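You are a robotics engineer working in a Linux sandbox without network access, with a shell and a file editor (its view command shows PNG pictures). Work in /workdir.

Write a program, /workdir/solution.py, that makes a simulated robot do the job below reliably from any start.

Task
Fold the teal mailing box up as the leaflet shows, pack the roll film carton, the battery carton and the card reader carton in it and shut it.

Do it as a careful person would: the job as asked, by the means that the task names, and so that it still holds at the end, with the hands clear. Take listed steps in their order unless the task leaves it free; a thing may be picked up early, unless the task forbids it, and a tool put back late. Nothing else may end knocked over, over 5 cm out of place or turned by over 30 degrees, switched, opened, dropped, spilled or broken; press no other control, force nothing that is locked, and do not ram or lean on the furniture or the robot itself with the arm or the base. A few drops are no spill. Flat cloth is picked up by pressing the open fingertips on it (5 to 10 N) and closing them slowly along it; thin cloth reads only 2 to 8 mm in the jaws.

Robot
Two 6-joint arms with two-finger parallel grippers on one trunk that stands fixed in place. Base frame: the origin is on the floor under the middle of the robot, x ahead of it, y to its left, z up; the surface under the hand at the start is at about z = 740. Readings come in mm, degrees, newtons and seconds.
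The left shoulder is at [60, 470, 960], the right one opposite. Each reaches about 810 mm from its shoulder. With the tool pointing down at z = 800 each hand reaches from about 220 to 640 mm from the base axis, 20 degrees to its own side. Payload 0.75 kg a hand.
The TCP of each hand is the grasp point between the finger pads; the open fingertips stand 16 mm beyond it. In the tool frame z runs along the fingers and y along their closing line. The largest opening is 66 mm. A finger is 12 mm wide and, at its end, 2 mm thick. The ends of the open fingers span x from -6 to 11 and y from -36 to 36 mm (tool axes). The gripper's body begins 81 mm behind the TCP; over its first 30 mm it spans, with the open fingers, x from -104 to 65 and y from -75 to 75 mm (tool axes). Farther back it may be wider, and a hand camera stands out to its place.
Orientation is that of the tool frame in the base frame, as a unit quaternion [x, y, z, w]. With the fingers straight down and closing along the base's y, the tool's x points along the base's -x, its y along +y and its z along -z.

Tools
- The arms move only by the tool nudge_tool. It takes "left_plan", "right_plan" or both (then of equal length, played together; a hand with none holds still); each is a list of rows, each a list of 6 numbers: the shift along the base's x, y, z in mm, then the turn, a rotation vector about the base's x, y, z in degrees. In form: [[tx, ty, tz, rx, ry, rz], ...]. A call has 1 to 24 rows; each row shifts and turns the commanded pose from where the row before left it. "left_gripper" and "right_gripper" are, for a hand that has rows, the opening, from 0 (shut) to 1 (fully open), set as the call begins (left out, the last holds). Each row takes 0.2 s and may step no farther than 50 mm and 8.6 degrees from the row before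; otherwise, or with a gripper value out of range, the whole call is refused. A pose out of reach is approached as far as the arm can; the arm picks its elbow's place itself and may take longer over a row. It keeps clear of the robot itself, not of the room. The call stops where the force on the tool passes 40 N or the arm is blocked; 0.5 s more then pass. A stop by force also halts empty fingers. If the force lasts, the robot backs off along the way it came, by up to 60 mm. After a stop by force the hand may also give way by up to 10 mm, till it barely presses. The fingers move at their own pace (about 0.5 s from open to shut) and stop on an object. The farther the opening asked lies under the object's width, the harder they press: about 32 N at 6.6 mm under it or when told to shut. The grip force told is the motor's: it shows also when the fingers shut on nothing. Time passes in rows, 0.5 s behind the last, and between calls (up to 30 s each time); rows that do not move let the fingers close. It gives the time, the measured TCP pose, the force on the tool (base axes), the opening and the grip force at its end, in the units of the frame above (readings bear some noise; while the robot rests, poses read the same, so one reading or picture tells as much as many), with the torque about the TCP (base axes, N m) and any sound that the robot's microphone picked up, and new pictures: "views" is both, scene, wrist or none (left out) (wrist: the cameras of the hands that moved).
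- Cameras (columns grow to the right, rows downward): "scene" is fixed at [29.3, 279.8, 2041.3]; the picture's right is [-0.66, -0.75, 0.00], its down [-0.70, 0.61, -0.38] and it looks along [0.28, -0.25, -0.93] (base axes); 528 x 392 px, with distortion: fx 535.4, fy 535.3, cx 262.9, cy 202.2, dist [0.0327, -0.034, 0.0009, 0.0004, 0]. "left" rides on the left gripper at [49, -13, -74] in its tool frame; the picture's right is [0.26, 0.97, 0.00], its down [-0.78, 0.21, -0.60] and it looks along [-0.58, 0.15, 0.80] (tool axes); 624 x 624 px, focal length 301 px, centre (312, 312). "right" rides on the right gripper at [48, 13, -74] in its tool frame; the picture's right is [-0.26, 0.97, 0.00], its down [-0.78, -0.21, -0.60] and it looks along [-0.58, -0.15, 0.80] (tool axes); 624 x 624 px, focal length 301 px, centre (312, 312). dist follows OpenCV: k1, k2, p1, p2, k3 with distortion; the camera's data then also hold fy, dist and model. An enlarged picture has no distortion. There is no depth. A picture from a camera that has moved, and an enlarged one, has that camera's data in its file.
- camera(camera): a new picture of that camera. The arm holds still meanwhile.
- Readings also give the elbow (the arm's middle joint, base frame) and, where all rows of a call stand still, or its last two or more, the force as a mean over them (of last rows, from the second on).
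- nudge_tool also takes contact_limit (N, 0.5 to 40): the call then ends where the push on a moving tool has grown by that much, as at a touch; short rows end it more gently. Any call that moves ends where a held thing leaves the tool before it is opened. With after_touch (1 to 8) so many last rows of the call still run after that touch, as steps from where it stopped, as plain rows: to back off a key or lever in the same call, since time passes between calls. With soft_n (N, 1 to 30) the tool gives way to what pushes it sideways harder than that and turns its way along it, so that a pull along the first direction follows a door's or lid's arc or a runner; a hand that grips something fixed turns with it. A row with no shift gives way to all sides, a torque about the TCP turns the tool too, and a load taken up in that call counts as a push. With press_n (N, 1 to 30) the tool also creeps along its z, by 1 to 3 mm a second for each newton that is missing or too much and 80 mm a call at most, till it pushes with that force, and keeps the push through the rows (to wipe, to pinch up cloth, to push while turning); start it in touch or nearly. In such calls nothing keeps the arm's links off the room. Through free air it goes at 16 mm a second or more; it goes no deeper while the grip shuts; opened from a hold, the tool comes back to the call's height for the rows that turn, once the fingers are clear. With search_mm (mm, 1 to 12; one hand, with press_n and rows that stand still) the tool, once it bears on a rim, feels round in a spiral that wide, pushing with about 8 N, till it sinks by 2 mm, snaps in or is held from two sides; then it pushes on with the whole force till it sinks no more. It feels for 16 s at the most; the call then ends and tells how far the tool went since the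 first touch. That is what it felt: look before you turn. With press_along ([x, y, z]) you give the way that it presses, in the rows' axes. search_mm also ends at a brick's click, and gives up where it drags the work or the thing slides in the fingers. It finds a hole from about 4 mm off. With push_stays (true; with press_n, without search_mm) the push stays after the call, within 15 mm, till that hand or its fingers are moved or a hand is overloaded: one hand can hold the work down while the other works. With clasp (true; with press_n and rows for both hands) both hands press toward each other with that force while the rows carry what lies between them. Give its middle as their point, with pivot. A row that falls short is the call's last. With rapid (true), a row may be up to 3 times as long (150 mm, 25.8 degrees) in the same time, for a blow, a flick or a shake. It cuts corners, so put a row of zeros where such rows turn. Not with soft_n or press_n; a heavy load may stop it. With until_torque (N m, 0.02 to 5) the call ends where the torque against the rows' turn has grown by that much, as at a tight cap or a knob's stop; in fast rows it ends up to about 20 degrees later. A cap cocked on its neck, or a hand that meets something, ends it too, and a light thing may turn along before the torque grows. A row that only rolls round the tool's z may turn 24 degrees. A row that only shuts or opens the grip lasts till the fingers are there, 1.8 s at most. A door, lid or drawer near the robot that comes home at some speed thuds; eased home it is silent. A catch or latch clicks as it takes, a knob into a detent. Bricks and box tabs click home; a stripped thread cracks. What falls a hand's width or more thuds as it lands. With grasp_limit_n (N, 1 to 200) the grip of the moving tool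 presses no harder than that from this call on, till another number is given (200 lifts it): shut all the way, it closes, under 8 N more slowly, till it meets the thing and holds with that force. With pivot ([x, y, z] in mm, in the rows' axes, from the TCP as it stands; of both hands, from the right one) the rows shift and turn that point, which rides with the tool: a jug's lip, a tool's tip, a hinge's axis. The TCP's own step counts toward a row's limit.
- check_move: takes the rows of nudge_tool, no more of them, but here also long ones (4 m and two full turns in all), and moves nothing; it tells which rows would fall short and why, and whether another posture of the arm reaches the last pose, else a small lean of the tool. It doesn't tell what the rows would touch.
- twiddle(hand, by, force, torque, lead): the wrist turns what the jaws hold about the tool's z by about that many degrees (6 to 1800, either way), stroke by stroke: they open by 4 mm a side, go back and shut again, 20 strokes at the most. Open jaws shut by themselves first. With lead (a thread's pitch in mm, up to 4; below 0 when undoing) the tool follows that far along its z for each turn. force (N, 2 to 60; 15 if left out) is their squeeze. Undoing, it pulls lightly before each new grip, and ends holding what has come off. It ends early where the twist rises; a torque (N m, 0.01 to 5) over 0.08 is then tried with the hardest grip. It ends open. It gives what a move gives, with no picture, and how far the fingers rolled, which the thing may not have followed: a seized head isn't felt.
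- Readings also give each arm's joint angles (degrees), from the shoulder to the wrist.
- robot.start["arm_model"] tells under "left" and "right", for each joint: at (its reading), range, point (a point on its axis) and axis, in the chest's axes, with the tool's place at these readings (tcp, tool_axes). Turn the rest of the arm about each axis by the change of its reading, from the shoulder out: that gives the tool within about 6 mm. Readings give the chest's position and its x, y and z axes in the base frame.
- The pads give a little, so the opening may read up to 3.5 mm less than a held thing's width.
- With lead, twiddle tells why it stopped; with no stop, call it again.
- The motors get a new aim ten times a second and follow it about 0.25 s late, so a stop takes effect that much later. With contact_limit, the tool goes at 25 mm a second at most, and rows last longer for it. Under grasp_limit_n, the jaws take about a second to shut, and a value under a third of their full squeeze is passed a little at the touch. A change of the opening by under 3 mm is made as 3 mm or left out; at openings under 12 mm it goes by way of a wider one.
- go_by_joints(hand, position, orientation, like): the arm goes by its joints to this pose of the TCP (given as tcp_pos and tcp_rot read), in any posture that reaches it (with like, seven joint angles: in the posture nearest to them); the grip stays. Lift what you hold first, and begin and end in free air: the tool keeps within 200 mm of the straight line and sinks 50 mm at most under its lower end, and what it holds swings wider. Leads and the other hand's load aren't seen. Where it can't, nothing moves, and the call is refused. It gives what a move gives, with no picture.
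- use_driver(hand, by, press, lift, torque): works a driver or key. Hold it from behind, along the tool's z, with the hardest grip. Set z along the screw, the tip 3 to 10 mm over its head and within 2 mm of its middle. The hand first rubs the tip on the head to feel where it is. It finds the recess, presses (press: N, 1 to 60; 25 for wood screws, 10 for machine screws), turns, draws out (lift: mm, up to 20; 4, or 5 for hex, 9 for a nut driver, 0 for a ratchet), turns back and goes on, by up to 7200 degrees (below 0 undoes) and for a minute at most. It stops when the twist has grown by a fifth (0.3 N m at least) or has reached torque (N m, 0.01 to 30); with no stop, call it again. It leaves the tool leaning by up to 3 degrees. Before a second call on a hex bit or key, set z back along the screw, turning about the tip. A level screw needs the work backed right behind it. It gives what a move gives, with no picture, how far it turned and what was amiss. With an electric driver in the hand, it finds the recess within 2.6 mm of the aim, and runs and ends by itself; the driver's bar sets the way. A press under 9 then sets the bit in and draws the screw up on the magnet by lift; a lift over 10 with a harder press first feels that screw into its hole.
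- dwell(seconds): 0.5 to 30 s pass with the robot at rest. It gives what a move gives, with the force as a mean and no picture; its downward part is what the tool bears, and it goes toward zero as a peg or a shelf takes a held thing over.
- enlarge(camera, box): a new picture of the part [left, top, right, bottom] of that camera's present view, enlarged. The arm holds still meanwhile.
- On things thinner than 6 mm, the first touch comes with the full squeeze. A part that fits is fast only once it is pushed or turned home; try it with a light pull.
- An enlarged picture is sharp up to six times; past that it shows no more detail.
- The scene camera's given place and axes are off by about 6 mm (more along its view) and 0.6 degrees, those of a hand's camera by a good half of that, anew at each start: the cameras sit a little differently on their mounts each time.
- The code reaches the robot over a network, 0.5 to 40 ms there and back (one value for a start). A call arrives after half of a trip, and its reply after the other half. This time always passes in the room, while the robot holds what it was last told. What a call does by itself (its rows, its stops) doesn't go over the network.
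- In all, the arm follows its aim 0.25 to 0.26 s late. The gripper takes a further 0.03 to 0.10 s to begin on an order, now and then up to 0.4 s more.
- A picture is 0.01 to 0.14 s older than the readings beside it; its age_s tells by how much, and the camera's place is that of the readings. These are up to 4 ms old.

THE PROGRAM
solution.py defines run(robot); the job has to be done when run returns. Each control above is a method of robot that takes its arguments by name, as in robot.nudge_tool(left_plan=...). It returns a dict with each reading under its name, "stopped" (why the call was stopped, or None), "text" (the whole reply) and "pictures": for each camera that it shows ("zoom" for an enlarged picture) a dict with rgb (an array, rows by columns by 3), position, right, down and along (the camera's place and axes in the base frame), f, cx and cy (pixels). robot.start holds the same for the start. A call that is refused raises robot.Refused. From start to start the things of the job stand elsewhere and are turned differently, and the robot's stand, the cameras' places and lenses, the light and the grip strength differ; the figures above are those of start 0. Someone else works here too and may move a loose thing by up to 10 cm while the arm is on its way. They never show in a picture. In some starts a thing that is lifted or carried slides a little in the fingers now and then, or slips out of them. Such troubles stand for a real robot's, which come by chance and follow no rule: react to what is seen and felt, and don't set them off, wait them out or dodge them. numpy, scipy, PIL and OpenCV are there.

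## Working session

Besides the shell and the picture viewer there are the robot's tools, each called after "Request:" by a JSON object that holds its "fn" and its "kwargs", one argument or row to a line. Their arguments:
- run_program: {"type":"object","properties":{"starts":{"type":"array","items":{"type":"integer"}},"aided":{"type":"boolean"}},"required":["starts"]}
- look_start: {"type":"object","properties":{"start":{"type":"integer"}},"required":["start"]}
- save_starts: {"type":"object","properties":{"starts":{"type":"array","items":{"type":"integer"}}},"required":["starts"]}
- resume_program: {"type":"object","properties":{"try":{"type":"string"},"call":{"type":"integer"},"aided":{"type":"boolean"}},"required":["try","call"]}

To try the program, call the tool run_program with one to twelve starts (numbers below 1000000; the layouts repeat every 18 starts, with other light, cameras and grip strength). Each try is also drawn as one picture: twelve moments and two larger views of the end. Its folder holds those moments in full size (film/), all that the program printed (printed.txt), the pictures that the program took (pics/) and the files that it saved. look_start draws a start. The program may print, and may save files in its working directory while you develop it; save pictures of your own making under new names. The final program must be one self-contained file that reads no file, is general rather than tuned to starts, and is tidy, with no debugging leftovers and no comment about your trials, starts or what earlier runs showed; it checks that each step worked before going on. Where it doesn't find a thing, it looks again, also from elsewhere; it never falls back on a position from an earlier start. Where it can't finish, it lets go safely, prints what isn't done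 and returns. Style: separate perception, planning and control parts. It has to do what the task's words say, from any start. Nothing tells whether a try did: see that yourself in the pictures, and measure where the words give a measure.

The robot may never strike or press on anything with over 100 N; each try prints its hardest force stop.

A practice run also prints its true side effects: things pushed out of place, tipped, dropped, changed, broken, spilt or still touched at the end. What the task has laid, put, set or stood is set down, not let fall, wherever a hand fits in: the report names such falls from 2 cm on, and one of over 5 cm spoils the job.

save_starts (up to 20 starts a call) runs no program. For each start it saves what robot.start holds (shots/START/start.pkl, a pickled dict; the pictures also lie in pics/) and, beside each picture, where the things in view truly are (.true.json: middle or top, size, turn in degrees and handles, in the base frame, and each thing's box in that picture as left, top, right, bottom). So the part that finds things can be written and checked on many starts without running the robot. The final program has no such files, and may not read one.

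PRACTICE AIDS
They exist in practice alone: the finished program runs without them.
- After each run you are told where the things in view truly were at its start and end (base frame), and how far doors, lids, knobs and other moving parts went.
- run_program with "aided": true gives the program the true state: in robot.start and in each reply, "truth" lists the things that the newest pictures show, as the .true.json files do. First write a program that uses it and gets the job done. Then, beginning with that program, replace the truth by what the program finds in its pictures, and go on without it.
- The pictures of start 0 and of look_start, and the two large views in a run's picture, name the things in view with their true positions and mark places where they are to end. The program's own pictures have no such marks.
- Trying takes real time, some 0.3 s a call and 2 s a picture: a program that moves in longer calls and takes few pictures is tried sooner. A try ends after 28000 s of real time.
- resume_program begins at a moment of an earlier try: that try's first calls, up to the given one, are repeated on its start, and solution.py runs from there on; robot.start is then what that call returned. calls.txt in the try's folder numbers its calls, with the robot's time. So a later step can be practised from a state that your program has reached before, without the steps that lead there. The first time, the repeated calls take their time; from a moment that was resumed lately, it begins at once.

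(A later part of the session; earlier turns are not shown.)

```bash
cd /workdir && ls && wc -l dev/*.py
```

```text
__pycache__
cl.sh
dev
dry.py
lg.sh
mk.sh
old
pics
runs
shots
solution.py
start0
tile.py
tmp
    85 dev/a_geo.py
    70 dev/b_kin.py
    98 dev/c_model.py
   210 dev/d_see.py
   118 dev/e_find.py
   106 dev/f_carton.py
   199 dev/g_rig.py
   716 dev/h_plan.py
   116 dev/i_hands.py
   130 dev/j_eyes.py
   366 dev/k_job.py
     9 dev/off.py
    18 dev/viz.py
    84 dev/z_dev.py
  2325 total
```

```bash
cd /workdir && cat dev/k_job.py
```

```text
WORDS = dict(sideL="left side wall", sideR="right side wall", earFL="left front ear", earFR="right front ear",
             earBL="left back ear", earBR="right back ear", wingL="left wing", wingR="right wing", flap="lid flap")


class Job:
    """The steps of the job, and their order."""

    TRIES = 5
    GRACE = 3.0

    def __init__(self, robot):
        self.rig, self.world = Rig(robot), World()
        self.hands = Hands(self.rig, self.world)
        self.eyes = Eyes(self.rig, self.hands, self.world)
        self.arms = self.rig.arms
        self.tries, self.shunned = Counter(), []

    def steps(self):
        """Each step: its name, by how much (degrees or mm) it isn't done, where the box has to lie for it
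        (x, y, yaw), what does it, and the creases or the carton that this works on."""
        a = self.world.angles

        def fold(name, least, station, action, verb="folding"):
            return f"{verb} the {WORDS[name]}", least - a[name], station, action, (name,)

        def from_flat(name, least, station):
            yield fold(name, 13, station, self.lift_edge, "lifting")
            yield fold(name, least, station, self.fold_up)

        if not is_locked(a):
            far, near, front = (395, 155, 7), (315, 172, 0), (310, 110, -8)
            yield from from_flat("sideR", 50, (308, 155, 7))
            yield from from_flat("sideL", 50, far)
            for side, station in (("L", far), ("R", near)):
                yield fold("earF" + side, 64, station, self.fold_ear)
                yield fold("earB" + side, 60, station, self.fold_ear)
                yield fold("side" + side, 65, station, self.stand_side, "standing")
            end = on_inner_wall(*(a[name] for name in FRONT), WIDTHS["inner"])[0]
            yield "lifting the inner wall", 14 - end[2], near, self.lift_edge, FRONT[::-1]
            yield "creasing the inner wall", 40 - a["top"] - a["inner"], front, self.crease_inner, FRONT
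            yield "raising the front wall", 18 - a["front"], front, self.raise_front, FRONT
            yield "locking the inner wall", np.inf, front, self.roll_front, FRONT
        station = 330, 43, 0
        if a["back"] < 12:
            yield from from_flat("wingR", 87, (335, 50, 10))
            yield from from_flat("wingL", 87, (345, 60, -20))
            yield from from_flat("flap", 45, station)
            yield fold("earBR", 87, station, self.fold_ear, "squaring")
            yield fold("earBL", 87, station, self.fold_ear, "squaring")
        yield "raising the back wall", 18 - a["back"], station, self.raise_lid, ("back", "lid")
        for name in CARTONS:
            yield f"packing the {name} carton", 0 if name in self.world.packed else np.inf, station, self.pack, (name,)
        yield "shutting the lid", 0 if is_shut(a) else np.inf, station, self.shut, COVER

    def open_steps(self):
        """The steps that aren't done. One that has been tried may fall a little short."""
        return [step for step in self.steps() if step[1] > self.GRACE * min(self.tries[step[0]], 3)]

    def work(self):
        self.eyes.survey()
        while steps := self.open_steps():
            what, _, station, action, things = steps[0]
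            if self.tries[what] >= self.TRIES:
                return
            self.bring(flat_pose(*station, self.world.box[2, 3]), exactly=self.tries[what] > 0)
            self.tries[what] += 1
            self.attempt(what, action, *things)

    def attempt(self, what, action, *things):
        """Does one thing, frees the hands if it goes wrong, and looks what has come of it."""
        went_through = True
        try:
            action(*things)
        except (Trouble, self.rig.robot.Refused) as trouble:
            print(f"While {what}: {trouble}")
            went_through = False
            self.hands.let_go()
        self.eyes.look(*(thing for thing in things if isinstance(thing, str) and thing in CREASES))
        return went_through

    def bring(self, station, exactly):
        """Slides the box to where a step needs it, in shorter goes if that fails."""
        world, share = self.world, 1.0
        for _ in range(10):
            shift = inverse(world.box) @ station
            if max(np.linalg.norm(shift[:2, 3]) / 12, abs(yaw_of(shift)) / 6) < (0.6 if exactly else 1) or share < 0.2:
                return
            goal = blend(world.box, next_stage(world.box, station), share)
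            slid = self.attempt("sliding the box", self.tow if is_locked(world.angles) else self.drag, goal)
            share = 1.0 if slid else share / 2

    def hold(self, hand, stroke, first=True):
        self.hands.reach(hand, stroke)
        if first:
            self.eyes.confirm()
        self.hands.perform(hand, stroke)
        self.hands.press_harder(hand)

    def drag(self, goal):
        """Slides the card over the table under the fingertips of both hands."""
        world, hands, stages = self.world, self.hands, stages_between(self.world.box, goal)
        room = world.room()
        worth, *strokes = best_pair(*(rated(arm, drags(arm, stages, room), np.eye(4), room) for arm in self.arms.values()))
        if worth == -np.inf:
            raise Trouble("the hands can't slide the card")
        strokes = dict(zip(HANDS, strokes))
        for hand, stroke in strokes.items():
            hands.reach(hand, stroke.seen_from(inverse(world.box)))
        self.eyes.confirm()
        for run in ("press", "slide"):
            self.rig.play({hand: self.arms[hand].line(stroke.marks(np.eye(4), run)) for hand, stroke in strokes.items()},
                          rest=1)
        world.box = goal
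        for _ in range(3):
            lags = {hand: (arm.aimed_tool - arm.tool)[:3, 3] * (1, 1, 0) for hand, arm in self.arms.items()}
            if max(map(np.linalg.norm, lags.values())) < 3:
                break
            self.rig.play({hand: [(arm.aim, arm.push + np.clip(0.7 * lags[hand], -6, 6))]
                           for hand, arm in self.arms.items()}, rest=1)
        hands.rise(*HANDS)

    def tow(self, goal):
        """Slides the box over the table by its front wall."""
        world, hands, stages = self.world, self.hands, stages_between(self.world.box, goal)
        hand, stroke = hands.team(lambda arm: (stroke.seen_from(inverse(world.box)) for stroke in tows(arm, stages)))
        hands.reach(hand, stroke)
        self.eyes.confirm()
        hands.perform(hand, stroke, "grip", grasp_limit_n=14)
        hands.perform(hand, stroke, "slide", rest=1)
        hands.perform(hand, stroke, "ease", grasp_limit_n=200)
        world.box = goal

    def held_down(self, strokes, spots):
        """Lets one hand press the card on the table at one of the spots and brings the other to the start of one
        of its strokes. Gives that hand and stroke."""
        hand, stroke, holding = self.hands.team(strokes, self.hands.holding(spots))
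        self.hold(other(hand), holding)
        self.hands.reach(hand, stroke)
        return hand, stroke

    def fold_over(self, hand, stroke, **resting):
        """Presses a crease, lets it spring back and lifts both hands off."""
        self.world.creased.update(resting)
        self.hands.perform(hand, stroke, "fold", rest=1)
        self.hands.perform(hand, stroke, "ease")
        self.world.expect(**resting)
        self.hands.rise(*HANDS)

    def lift_edge(self, name, *others):
        hands = self.hands
        hand, stroke = hands.team(lambda arm: levers(name))
        hands.reach(hand, stroke)
        self.eyes.confirm()
        self.world.creased.update((name, *others))
        hands.perform(hand, stroke, "press")
        hands.perform(hand, stroke, "pinch", grasp_limit_n=15)
        hands.perform(hand, stroke, "lift")
        hands.perform(hand, stroke, "back", grasp_limit_n=200)
        self.world.expect(**{name: 18.0})
        hands.rise(hand)

    def fold_up(self, name):
        if name[:4] == "side":
            deepest, rests, spots = 150, 68, [(0, -45), (30 if name == "sideL" else -30, 45), (0, 45)]
        else:
            deepest, rests, spots = *((108, 52) if name == "flap" else (172, 92)), [(0, 40), (0, 20), (0, 0)]
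        hand, stroke = self.held_down(lambda arm: folds(self.world.angles, name, deepest), spots)
        self.fold_over(hand, stroke, **{name: rests})

    def fold_ear(self, name):
        world, end = self.world, -1 if name[3] == "F" else 1
        spots = [(0, -end * 45), (0, -end * 100), (0, end * 100), (0, end * 150)]
        if is_locked(world.angles):
            spots = list(product((0, -35, 35), (0, -20)))
        hand, stroke = self.held_down(lambda arm: ear_pushes(arm, world.box, world.angles, name), spots)
        self.fold_over(hand, stroke, **{name: 92.0 if is_locked(world.angles) else 72.0})

    def stand_side(self, name):
        world = self.world
        hand, stroke = self.held_down(lambda arm: side_pushes(arm, world.box, world.angles, name),
                                      [(0, 100), (0, -100), (0, 160), (0, -150)])
        self.fold_over(hand, stroke, **{name: 68.0})

    def crease_inner(self, *_):
        hand, stroke = self.held_down(lambda arm: inner_creasings(self.world.angles), [(0, 20), (0, 35), (0, 100)])
        self.hands.perform(hand, stroke, "press")
        self.fold_over(hand, stroke, front=3.0, top=10.0, inner=42.0)

    def raise_front(self, *_):
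        hand, stroke = self.held_down(lambda arm: front_lifts(self.world.angles), [(0, -10), (0, 5), (0, 20), (0, 35)])
        self.hands.perform(hand, stroke)
        self.world.expect(front=27.0)
        self.hands.rise(*HANDS, by=30)

    def roll_front(self, *_):
        """One hand stands the front wall up and tips the inner wall over. The other presses the side walls upright,
        so that their ears get under it. Then the wall is rolled down and pinched."""
        world, hands, spots = self.world, self.hands, [(0, 30), (-15, 40), (0, 50)]
        hand, stroke, holding, *presses = hands.team(
            lambda arm: rolls(world.angles, 32), hands.holding(spots),
            *(lambda arm, name=name: ear_presses(world.angles, name) for name in ("earBL", "earBR")))
        helper = other(hand)
        self.hold(helper, holding)
        hands.reach(hand, stroke)
        hands.perform(hand, stroke, "tip", rest=1)
        if (self.arms[hand].tool - self.arms[hand].aimed_tool)[2, 3] < -2:
            raise Trouble("the finger has slid over the inner wall")
        world.expect(front=88.0, top=25.0, inner=65.0, earFL=110.0, earFR=110.0)
        hands.rise(helper, by=30)
        for press, side in zip(presses, "LR"):
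            hands.reach(helper, press)
            hands.perform(helper, press)
            world.expect(**{"side" + side: 88.0, "earF" + side: 90.0})
            hands.rise(helper, by=30)
        holdings = holds(self.arms[helper], world.box, spots + [(0, 100)])
        self.hold(helper, hands.beside(helper, holdings, stroke, "roll", "pinch"), first=False)
        for mark in stroke.marks(world.box, "roll"):
            hands.move(hand, mark, openings={hand: mark.opening}, rest=1)
        hands.perform(hand, stroke, "pinch")
        world.expect(front=90.0, top=50.0, inner=115.0)
        hands.rise(helper, by=30)
        self.seat_tabs(hand)
        hands.rise(helper, by=30)
        hands.perform(hand, stroke, "ease")
        world.expect(**LOCKED)
        hands.rise(*HANDS)

    def seat_tabs(self, hand):
        """With the double wall lightly pinched by one hand, both press it down till its tabs are in their slots."""
        hands, helper = self.hands, other(hand)
        press = hands.beside(helper, strip_presses())
        hands.lean_on(hand, -4 * EZ, rest=4, openings={hand: 0}, grasp_limit_n=14)
        self.hold(helper, press, first=False)
        hands.press_harder(helper, reading=34)
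        for force, squeeze in ((8, 10), (16, 10), (25, 10), (15, 7)):
            hands.lean_on(hand, -force * EZ, rest=3, openings={hand: 0}, grasp_limit_n=squeeze)
        hands.lean_on(hand, NO_PUSH, openings={hand: 20}, grasp_limit_n=200)

    def raise_lid(self, *creases):
        hand, stroke = self.held_down(lambda arm: lid_lifts(self.world.angles), [(0, 20), (0, 0)])
        self.world.creased.update(creases)
        self.hands.perform(hand, stroke)
        self.world.expect(back=26.0)
        self.hands.rise(*HANDS, by=30)

    def plan_carry(self, carton):
        """The hand, its grip and the carton's place in the box, all in the base frame."""
        world, room = self.world, self.world.room()
        places = packing_places(carton, world.packed.values())
        for place, hand in product(islice(places, 6), HANDS[::-1]):
            worth, *carry = best_carry(self.arms[hand], carton, world.box @ place, room)
            if worth > -np.inf:
                return hand, *carry
        raise Trouble("no hand can take the carton to the box")

    def hover_over(self, name):
        """Finds a carton and brings a hand over it. Gives the carton and how it is to be carried."""
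        fallen, table = self.tries[f"packing the {name} carton"] > 1, self.world.box[2, 3]
        carton = self.eyes.find(name, fallen, self.shunned)
        for _ in range(3):
            hand, grip, goal = self.plan_carry(carton)
            self.hands.travel(hand, pose(HOVER * EZ) @ carton.place @ grip, carton.size[1] + 24)
            seen = self.eyes.find_below(hand, carton, [table + BOARD] + [table + CARD] * fallen)
            if seen is None:
                self.shunned = self.shunned[-1:] + [carton.place[:2, 3]]
                raise Trouble("the carton isn't where it was seen")
            shift = inverse(carton.place) @ seen.place
            carton = seen.seen_from(turn_about(seen.place[:3, 3], EZ * 180 * round(yaw_of(shift) / 180)))
            if np.linalg.norm(shift[:2, 3]) < 12 and abs(wrap(yaw_of(shift), 180)) < 10:
                return carton, hand, grip, goal
        raise Trouble("the carton doesn't stay in one place")

    def pick(self, hand, carton, grip):
        """Feels for what the carton lies on, grips the carton and lifts it. Gives the tool's pose in its frame."""
        hands, arm, table = self.hands, self.arms[hand], self.world.box[2, 3]

        def lowest():
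            return apply(arm.tool, finger_points(round(arm.opening)))[:, 2].min()

        def lower(level, speed):
            tool = carton.place @ grip
            tool[2, 3] += level - apply(tool, finger_points(round(arm.opening)))[:, 2].min()
            hands.move(hand, Mark(tool, speed=speed), rest=1)

        hands.move(hand, Mark(pose(45 * EZ) @ carton.place @ grip))
        lower(table + BOARD + 7, 80)
        if lowest() > table + BOARD + 14:
            raise Trouble("a finger has landed on something")
        lower(table - 2, 40)
        support = lowest()
        lower(support + 3, 60)
        self.rig.play({}, {hand: 0}, rest=4, grasp_limit_n=18)
        if abs(arm.opening - carton.size[1]) > 6:
            raise Trouble("the carton isn't in the fingers")
        held = inverse(pose((support - carton.place[2, 3]) * EZ) @ carton.place) @ arm.tool
        held[1, 3] = grip[1, 3]
        hands.move(hand, Mark(pose(25 * EZ) @ arm.aimed_tool, speed=80), carrying=True)
        return held

    def put(self, hand, carton, held, place):
        """Carries the carton to a place, sets it down there and lets go."""
        hands, arm = self.hands, self.arms[hand]
        above = pose(HOVER * EZ) @ place @ held
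        self.rig.play({hand: route(arm, above, round(arm.opening), self.world.room(), None, lowest=95)}, carrying=True)
        held = self.eyes.find_in_hand(hand, carton, held)
        if arm.opening < carton.size[1] - 8:
            raise Trouble("the carton has slipped out")
        hands.move(hand, Mark(pose(15 * EZ) @ place @ held, speed=100), Mark(place @ held, -3 * EZ, 40), rest=1, carrying=True)
        self.rig.play({}, {hand: carton.size[1] + 9}, rest=2, grasp_limit_n=200)
        hands.move(hand, Mark(place @ held), Mark(above, speed=100))

    def pack(self, name):
        world = self.world
        carton, hand, grip, goal = self.hover_over(name)
        if not (self.tries[f"packing the {name} carton"] > 2 and is_packed(carton.seen_from(inverse(world.box)))):
            held = self.pick(hand, carton, grip)
            try:
                self.put(hand, carton, held, goal)
            except Trouble:
                if self.arms[hand].opening > carton.size[1] - 8 and self.arms[hand].pinching:
                    self.put(hand, carton, held, carton.place)
                raise
            carton = self.eyes.find_below(hand, Carton(name, goal, carton.size, 1.0), [goal[2, 3]])
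        if carton is None or not is_packed(carton.seen_from(inverse(world.box))):
            raise Trouble("the carton doesn't lie where it was to go")
        world.packed[name] = carton.seen_from(inverse(world.box))
        self.shunned = []

    def shut(self, *creases):
        world, hands = self.world, self.hands
        world.creased.update(creases)
        if world.angles["back"] + world.angles["lid"] > 155:
            hand, stroke = hands.team(lambda arm: lid_presses(world.angles))
            hands.reach(hand, stroke)
            self.eyes.confirm()
            hands.perform(hand, stroke)
        else:
            hand, stroke, flap = hands.team(lambda arm: lid_pushes(world.angles), lambda arm: flap_pushes(world.angles))
            helper = other(hand)
            hands.reach(helper, flap)
            self.eyes.confirm()
            hands.perform(helper, flap, "press")
            hands.reach(hand, stroke)
            hands.perform(hand, stroke, "lift", "fold")
            hands.perform(helper, flap, "take", rest=1)
            hands.perform(hand, stroke, "prop", "brace")
            for run in ("fold", "tuck", "shut", "ease"):
                hands.perform(helper, flap, run, rest=1)
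            hands.perform(hand, stroke, "ease")
        world.expect(**SHUT)
        hands.rise(*HANDS, by=40)
        hands.withdraw()
        self.rig.call("dwell", seconds=5)


def run(robot):
    job = Job(robot)
    try:
        job.work()
    except (Trouble, robot.Refused) as trouble:
        print("Stopped:", trouble)
        with suppress(Trouble, robot.Refused):
            job.hands.let_go()
            job.hands.withdraw()
    left = [step[0] for step in job.open_steps()]
    print("Not done: " + ", ".join(left) if left else "The box is folded, packed and shut.")
```

```bash
cd /workdir && sed -n 1,380p dev/h_plan.py
```

```text
def facing(z, x):
    """Tool axes with the fingers along z and the tool's x as near to x as may be."""
    z = unit(z)
    y = unit(np.cross(z, x))
    return np.stack([np.cross(y, z), y, z], 1)


def leaning(heading, lean, roll=0.0):
    """Tool axes: fingers down but tipped by `lean` toward the compass direction `heading`, the camera on the
    side they come from, then rolled about the fingers."""
    return turn(EZ * heading) @ turn(EY * -lean) @ np.diag([-1.0, 1, -1]) @ turn(EZ * roll)


def placed(point, axes, tool_point=(3, 0, 16)):
    """The tool pose with these axes that puts a point of the tool (the tip of the shut fingers) at a place."""
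    return pose(np.asarray(point, float) - axes @ tool_point, axes)


READY = vec(30, 10, 100, 0, 60, 0)


def posture(arm, tool):
    """Joint angles for a tool pose with the wrist bent the usual way; None if there are none."""
    q = arm.kin.solve(tool, READY)
    if q is not None and q[4] < 0:
        q = np.r_[q[:3], wrap(q[3] + 180), -q[4], wrap(q[5] + 180)]
    if q is not None:
        q[3:] = wrap(q[3:])
    return q if arm.kin.margin(q) > 4 else None


def bearing(arm, point):
    return np.degrees(np.arctan2(*(np.asarray(point)[1::-1] - arm.kin.shoulder[1::-1])))


def finger_section(opening, back):
    """Points on the fingers' surface at this distance behind their end, in the tool's frame."""
    low, high = -2 - 0.38 * min(back, 71), 8.5 + 0.176 * back + max(0, min(back, 66) - 54) * 0.57
    faces = 0.1 * back, 1.5 + min(0.435 * back, 15.5 + 0.176 * back)
    return np.array([(x, side * (opening / 2 + y), 16 - back)
                     for y in faces for x in np.linspace(low, high, 3) for side in (-1, 1)])


@lru_cache
def finger_points(opening):
    return np.concatenate([finger_section(opening, back) for back in (0, 4, 9, 14, 20, 27, 35, 44, 54, 66, 78)])


def block(xs, ys, zs, spacing=20):
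    axes = [np.linspace(a, b, int(abs(b - a) / spacing) + 2) for a, b in (xs, ys, zs)]
    return np.stack(np.meshgrid(*axes), -1).reshape(-1, 3)


BODY = np.concatenate([block((-22, 20), (-76, 76), (-74, -100)), block((-110, -40), (-26, 26), (-90, -140)),
                       block((20, 63), (-25, 25), (-71, -90)), block((-25, 25), (-30, 30), (-110, -220))])


def hand_points(tool, opening):
    return apply(tool, np.concatenate([finger_points(opening), BODY]))


def parking(arm, eye):
    """A posture at the arm's own side in which it hides little of the table from the scene camera."""
    rays = np.concatenate([block((190, 540), (-60, 470), (TABLE_Z, TABLE_Z), 35),
                           block((290, 620), (-390, -100), (TABLE_Z, TABLE_Z), 35)]) - eye
    rays /= np.linalg.norm(rays, axis=1)[:, None]
    choices = []
    for rank, (x, y, z) in enumerate(((300, 480, 980), (280, 560, 940), (240, 640, 900), (130, 720, 900), (20, 740, 900))):
        point = vec(x, -y * arm.kin.sign, z)
        q = posture(arm, placed(point, leaning(bearing(arm, point), 0)))
        if q is not None:
            tool, joints, _ = arm.kin.chain(q)
            links = np.concatenate([np.linspace(joints[1:3], joints[2:4], 8).reshape(-1, 3), apply(tool, BODY[::4])])
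            apart = np.linalg.norm(np.cross(links[:, None] - eye, rays), axis=2).min(0)
            choices.append(((apart < 40).sum() + 3 * rank, q))
    return min(choices, key=lambda choice: choice[0])[1]


def overlook(arm, point, height):
    """A tool pose from which the hand's camera looks down on a point of the table."""
    heading = bearing(arm, point)
    reach = min(np.linalg.norm(point[:2] - arm.kin.shoulder[:2]) - 0.5 * height, 480)
    return placed((*arm.kin.shoulder[:2] + reach * vec(cosd(heading), sind(heading)), point[2] + height), leaning(heading, 0))


def survey_postures(arm, box):
    """Postures from which the hand's camera sees the flat blank from many sides, one after the other."""
    middle = apply(box, (0, 50, 0))
    middle[:2] = np.clip(middle[:2], (280, -50), (400, 200))
    heading = bearing(arm, middle)
    postures = []
    for swing, lean, roll, height in ((0, 5, 0, 140), (-60, 30, 10, 105), (-60, 35, 80, 100), (0, 40, 130, 100),
                                      (60, 35, 50, 95), (50, 30, -50, 115), (0, 45, -120, 95), (0, 20, -70, 95)):
        axes = leaning(heading + swing, lean, roll + swing)
        sight = axes @ nominal_mount(arm.hand)[:3, 2]
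        tip = middle + height * EZ - np.r_[unit(sight[:2]) * min(90, -height * np.hypot(*sight[:2]) / sight[2]), 0]
        for back in range(0, 200, 10):
            tool = placed(tip - back * vec(cosd(heading), sind(heading), 0), axes)
            tool[0, 3] -= max(0.0, hand_points(tool, 66)[:, 0].max() - 470)
            q = posture(arm, tool)
            if q is not None and 35 < q[2] < 150 and abs(q[3]) < 95 and 18 < q[4] < 115:
                postures.append(q)
                break
    return postures


def crease_frame(angles, name):
    """A frame on a crease, in the box's frame: x along the crease's axis, y the way the panel points at an
    angle of zero, z the way it folds."""
    parent, point, axis, _ = PANELS[name]
    return panel_poses(angles)[parent] @ pose(point, np.stack([axis, np.cross(EZ, axis), EZ], 1))


def on_arc(frame, angle, radius, along=0.0, lift=0.0):
    """The point at this radius on a panel folded by this angle, `lift` off its middle plane toward its inside."""
    return apply(frame, (along, radius * cosd(angle) - lift * sind(angle), radius * sind(angle) + lift * cosd(angle)))


def lowest_tip(axes, opening=0.0, side=1):
    """The point of a finger's end that touches a level surface first."""
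    slope = axes[2, 0]
    return vec(3.25 if abs(slope) < 0.03 else -2 if slope > 0 else 8.5, side * opening / 2, 16)


class Room:
    """What a hand has to keep clear of."""

    PLATE = vec(178, 0, 845)
    FAR, FAR_SLOPE = 490.0, 0.5
    RIGHT, RIGHT_HEIGHT = -60.0, 42.0

    def __init__(self, box, angles, far=FAR, cartons=()):
        self.table, self.far = box[2, 3], far
        self.cards = {name: (inverse(box @ m), np.r_[PANELS[name][3].min(0), 0], np.r_[PANELS[name][3].max(0), CARD])
                      for name, m in panel_poses(angles).items()}
        self.lying = {name for name, m in panel_poses(angles).items() if m[2, 2] > 0.99}
        for carton in cartons:
            self.cards[carton.name] = inverse(carton.place), carton.size * (-0.5, -0.5, 0), carton.size * (0.5, 0.5, 1)

    def to_card(self, points, but=()):
        nearest = np.inf
        for name, (back, low, high) in self.cards.items():
            if name not in but:
                p = apply(back, points)
                nearest = min(nearest, np.linalg.norm(np.maximum(np.maximum(low - p, p - high), 0), axis=1).min())
        return nearest

    def clearance(self, tools, opening, working=True, but=()):
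        """The least distance (mm) of a hand at these poses. Working fingers may touch the table and the card."""
        fingers, body = (np.concatenate([apply(tool, part) for tool in tools]) for part in (finger_points(opening), BODY))
        x, y, z = np.concatenate([fingers, body]).T
        free = body if working else np.concatenate([fingers, body])
        height = z - self.table
        return min(np.maximum(x - self.PLATE[0], z - self.PLATE[2]).min(),
                   np.maximum(self.far + self.FAR_SLOPE * height - x, self.RIGHT - y).min(),
                   np.maximum(y - self.RIGHT, height - self.RIGHT_HEIGHT).min() if not working else np.inf,
                   free[:, 2].min() - self.table, self.to_card(free, but) - 4)


def slack(arm, tools):
    """How many degrees the arm keeps from its joints' ends, from a stretched elbow and from a straight wrist."""
    q, least = posture(arm, tools[0]), np.inf
    for tool in tools:
        q = None if q is None else arm.kin.solve(tool, q)
        if q is None:
            return -99.0
        least = min(least, arm.kin.margin(q) - 3, q[2] - 27, q[4] - 10, 110 - abs(q[3]))
    return least


def strained_slack(arm, mark, opening):
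    """A push is made by aiming beyond the mark. That aim, too, has to be in reach and clear of the robot."""
    q = posture(arm, mark.tool)
    if q is None:
        return -99.0
    q = q + arm.strain_of(q, mark.push)
    x, _, z = hand_points(arm.kin.forward(q), opening).T
    return min(3 * (arm.kin.margin(q) - 2), np.maximum(x - Room.PLATE[0], z - Room.PLATE[2]).min())


def swept(tools, opening):
    return cKDTree(np.concatenate([hand_points(tool, opening) for tool in tools]))


def gap(first, second):
    """The least distance between the spaces that two hands sweep."""
    small, large = sorted((first, second), key=lambda tree: tree.n)
    return min(large.query(small.data, distance_upper_bound=40)[0].min(), 40.0)


class Stroke:
    """A way for one hand to do something: an opening (mm) and named runs of marks in the box's frame.
    `cost` tells how much less it is liked than others. `touches` names the standing panels that the fingers
    may come near, `moves` the panels that will have left their place, and `shared` the runs for which the other
    hand's work is planned, if not all."""

    def __init__(self, opening, cost=0.0, touches=PANELS, moves=(), shared=(), **runs):
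        self.opening, self.cost, self.runs = opening, cost, runs
        self.touches, self.moves, self.shared = touches, moves, shared

    def marks(self, box, *names):
        return [mark.seen_from(box) for name in names or self.runs for mark in self.runs[name]]

    def seen_from(self, frame):
        return Stroke(self.opening, self.cost, self.touches, self.moves, self.shared,
                      **{name: self.marks(frame, name) for name in self.runs})

    def tools(self, box, *names):
        kept = []
        for mark in self.marks(box, *names):
            if all(np.abs(mark.tool - tool).max() > 10 or np.abs(mark.tool - tool)[:3, :3].max() > 0.15 for tool in kept):
                kept.append(mark.tool)
        return kept


ENOUGH = 16.0


def rated(arm, strokes, box, room):
    """Those of the strokes that can be done, each with the least of its margins and the space it sweeps."""
    found = []
    for stroke in strokes:
        tools = stroke.tools(box)
        margin = min(slack(arm, tools), ENOUGH)
        if margin > 0:
            margin = min(margin, strained_slack(arm, max(stroke.marks(box), key=lambda mark: mark.push @ mark.push),
                                                stroke.opening))
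        if margin > 0:
            descent = np.concatenate([apply(tools[0], finger_points(stroke.opening)) + z * EZ for z in range(0, 41, 8)])
            margin = min(margin, room.clearance(tools, stroke.opening, but=stroke.moves), 3 * (room.to_card(descent) - 3))
        if margin > 0 and stroke.touches is not PANELS:
            fingers = np.concatenate([apply(tool, finger_points(stroke.opening)) for tool in tools])
            margin = min(margin, 2 * (room.to_card(fingers, room.lying.union(stroke.touches)) - 4))
        if margin > 0:
            found.append((margin, stroke, swept(stroke.tools(box, *stroke.shared), stroke.opening)))
    return found


def best_pair(first, second):
    """Of two hands' rated strokes, the two that go together best, and their worth."""
    def worth(a, b, apart=np.inf):
        margin = min(a[0], b[0], apart - 12)
        return margin - a[1].cost - b[1].cost if margin > 0 else -np.inf

    best = -np.inf, None, None
    for a, b in sorted(product(first, second), key=lambda pair: -worth(*pair)):
        if worth(a, b) <= best[0]:
            break
        best = max(best, (worth(a, b, gap(a[2], b[2])), a[1], b[1]), key=lambda choice: choice[0])
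    return best


def best_team(work, *helps):
    """The rated stroke of one hand that goes best with each of several jobs of the other hand.
    Gives its worth, the stroke and the other hand's strokes."""
    best = -np.inf,
    for choice in sorted(work, key=lambda choice: choice[1].cost - choice[0]):
        if choice[0] - choice[1].cost <= best[0]:
            break
        pairs = [best_pair([choice], job) for job in helps]
        worth = min((pair[0] for pair in pairs), default=choice[0] - choice[1].cost)
        best = max(best, (worth, choice[1], *(pair[2] for pair in pairs)), key=lambda team: team[0])
    return best


def route(arm, goal, opening, room, other, lowest=0, forced=False):
    """A clear path in free air, no lower than this over the table, from where the arm is aimed to a tool pose,
    which it comes down on. If `forced`, the best path is taken however tight it is."""
    end = posture(arm, goal)
    if end is None:
        raise Trouble(f"the {arm.hand} hand can't reach {goal[:3, 3].round()}")
    width, best = max(opening, round(arm.opening)), (-np.inf, None)
    for back, height in product((0, 50, 110, 200), (50, 100, 150, 220, 290)):
        over = []
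        for tool in (arm.aimed_tool, goal):
            rise = pose((0, 0, max(room.table + max(height, lowest) - apply(tool, (3, 0, 16))[2], 0))) @ tool
            over.append([rise, pose(back * unit(vec(0, -arm.kin.sign, 0))) @ rise])
        try:
            up = arm.line([Mark(tool) for tool in over[0]], (arm.aim, NO_PUSH))
            down = arm.line([Mark(tool) for tool in over[1]], (end, NO_PUSH))[::-1]
        except Trouble:
            continue
        across = arm.swing(down[0][0], up[-1][0])
        tools = [arm.kin.forward(q) for q in np.linspace(up[-1][0], down[0][0], 2 * len(across) + 1)]
        margin = min(room.clearance(tools, width, working=False) - 4, min(q[4] for q, _ in up + down) - 6, 12)
        if other:
            margin = min(margin, gap(swept(tools, width), swept([other.tool], round(other.opening))) - 8)
        if margin > best[0]:
            best = margin, up + across + down[1:] + [(end, NO_PUSH)]
        if margin >= 12:
            break
    if best[1] is None or best[0] < -2 and not forced:
        raise Trouble(f"the {arm.hand} hand finds no clear way")
    return [step for step, before in zip(best[1], [None] + best[1])
            if before is None or np.abs(step[0] - before[0]).max() > 1e-3]


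def holds(arm, box, spots, force=19):
    """Strokes that press the shut fingers on the card at one of these spots."""
    for rank, spot in enumerate(spots):
        for axes, lean in natural_axes(arm, box, (*spot, 0), (0, 10, 20, 28, 36, 44, 52), swings=(0, 25, 50)):
            over, on = (placed((*spot, z), axes, lowest_tip(axes)) for z in (CARD + 12, CARD))
            yield Stroke(0, 1.5 * rank + lean / 20, (), press=[Mark(over), Mark(on, speed=40), Mark(on, -force * EZ)])


def next_stage(box, station):
    """Where to slide the box next on its way to a station. A blank that has to turn far does so about its middle,
    where there is room for that, and by no more than the fingertips can follow at one go."""
    left = yaw_of(inverse(box) @ station)
    if abs(left) < 50:
        return station
    yaw = yaw_of(box) + left / np.ceil(abs(left) / 42)
    return flat_pose(378, 175, yaw, box[2, 3]) @ pose((0, -58, 0))


def stages_between(box, goal):
    shift = inverse(box) @ goal
    steps = int((np.linalg.norm(shift[:2, 3]) + 2.5 * abs(yaw_of(shift))) / 15) + 1
    return [blend(box, goal, s) for s in np.linspace(0, 1, steps + 1)]


def drags(arm, stages, room, force=9):
    """Strokes, in the base frame, that press a fingertip on the card and slide it through these poses."""
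    box = stages[0]
    own = -arm.kin.sign * stages[len(stages) // 2][1, :2]
    spots = [np.clip((0, 40) + radius * own, (-65, -100), (65, 200)) for radius in (85, 135, 45)]
    for margin, stroke, _ in rated(arm, holds(arm, box, spots, force), box, room):
        last = stroke.runs["press"][-1]
        way = [(stage @ last.tool)[:3, 3] for stage in stages]
        pull = 0.8 * force * unit(way[-1] - way[0] + 1e-6)
        yield Stroke(0, stroke.cost + (ENOUGH - margin) / 2, moves=PANELS, press=stroke.marks(box),
                     slide=[Mark(stage @ last.tool, last.push + pull) for stage in stages])


def tows(arm, stages):
    """Strokes, in the base frame, that pinch the double front wall and slide the box through these poses."""
    for along, lean, tilt, flip in product((0, -30, 30), (0, 14, -14, 28, -28), (0, 6), (1, -1)):
        axes = turn(EX * tilt) @ turn(EY * lean) @ facing(-EZ, flip * EX)
        over, on = (placed((along, -68, z), axes) for z in (75, 38))
        yield Stroke(36, abs(along) / 30 + abs(lean) / 14 + tilt / 3 + 5 * (arm.kin.sign * stages[0][1, 1] < 0),
                     moves=PANELS,
                     grip=[Mark(stages[0] @ over), Mark(stages[0] @ on)] + [Mark(stages[0] @ on, opening=0)] * 5,
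                     slide=[Mark(stage @ on, speed=100) for stage in stages],
                     ease=[Mark(stages[-1] @ on, opening=36)] * 2 + [Mark(stages[-1] @ over, opening=36)])


def normal_at(frame, angle):
    return frame[:3, :3] @ (0, -sind(angle), cosd(angle))


def radial_at(frame, angle):
    return frame[:3, :3] @ (0, cosd(angle), sind(angle))


WIDTHS = dict(sideL=53.3, sideR=53.3, inner=52.1, wingL=45.0, wingR=45.0, flap=44.5)


def across_crease(name):
    """Ways to set the open jaws across a crease: the cost, the place along it, the tool's axes in the crease's
    frame, the side of the tool whose finger is the outer one, and the lean along the crease."""
    places = dict(wingL=(207, 195), wingR=(-207, -195), inner=(0, -15, 15)).get(name, (0, -25, 25, -45, 45))
    for (rank, along), lean, side in product(enumerate(places), (0, 12, -12, 25, -25), (1, -1)):
        yield 1.5 * rank + abs(lean) / 16, along, turn(EY * lean) @ np.diag([-side, side, -1.0]), side, lean


def levers(name, press=24):
    """Strokes that lift a panel's edge off the table. One fingertip presses on the card just inside the crease,
    the jaws pinch between there and the edge, and the hand rocks over. The fingertip's lower corner leads."""
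    frame, width = crease_frame({}, name), WIDTHS[name]
    for (cost, along, axes, side, lean), highest in product(across_crease(name), (47, 42)):
        def rocked(rock, span, back, height=0.0, force=0.0, **more):
            turned = frame[:3, :3] @ turn(EX * rock) @ turn(EZ * -5 * np.sign(lean)) @ axes
            pivot = apply(frame, (along, -back, CARD / 2 + height))
            return Mark(placed(pivot, turned, lowest_tip(turned, span, -side)), -force * EZ, **more)

        span = int(width + 11)
        yield Stroke(span, cost + (47 - highest) / 2,
                     press=[rocked(-3, span, 3.5, 15, opening=span), rocked(-3, span, 3.5, speed=40, opening=span),
                            rocked(-3, span, 3.5, 0, press, opening=span)],
                     pinch=[rocked(-3, width + 3, 5, 0, press, opening=0)] * 7,
```

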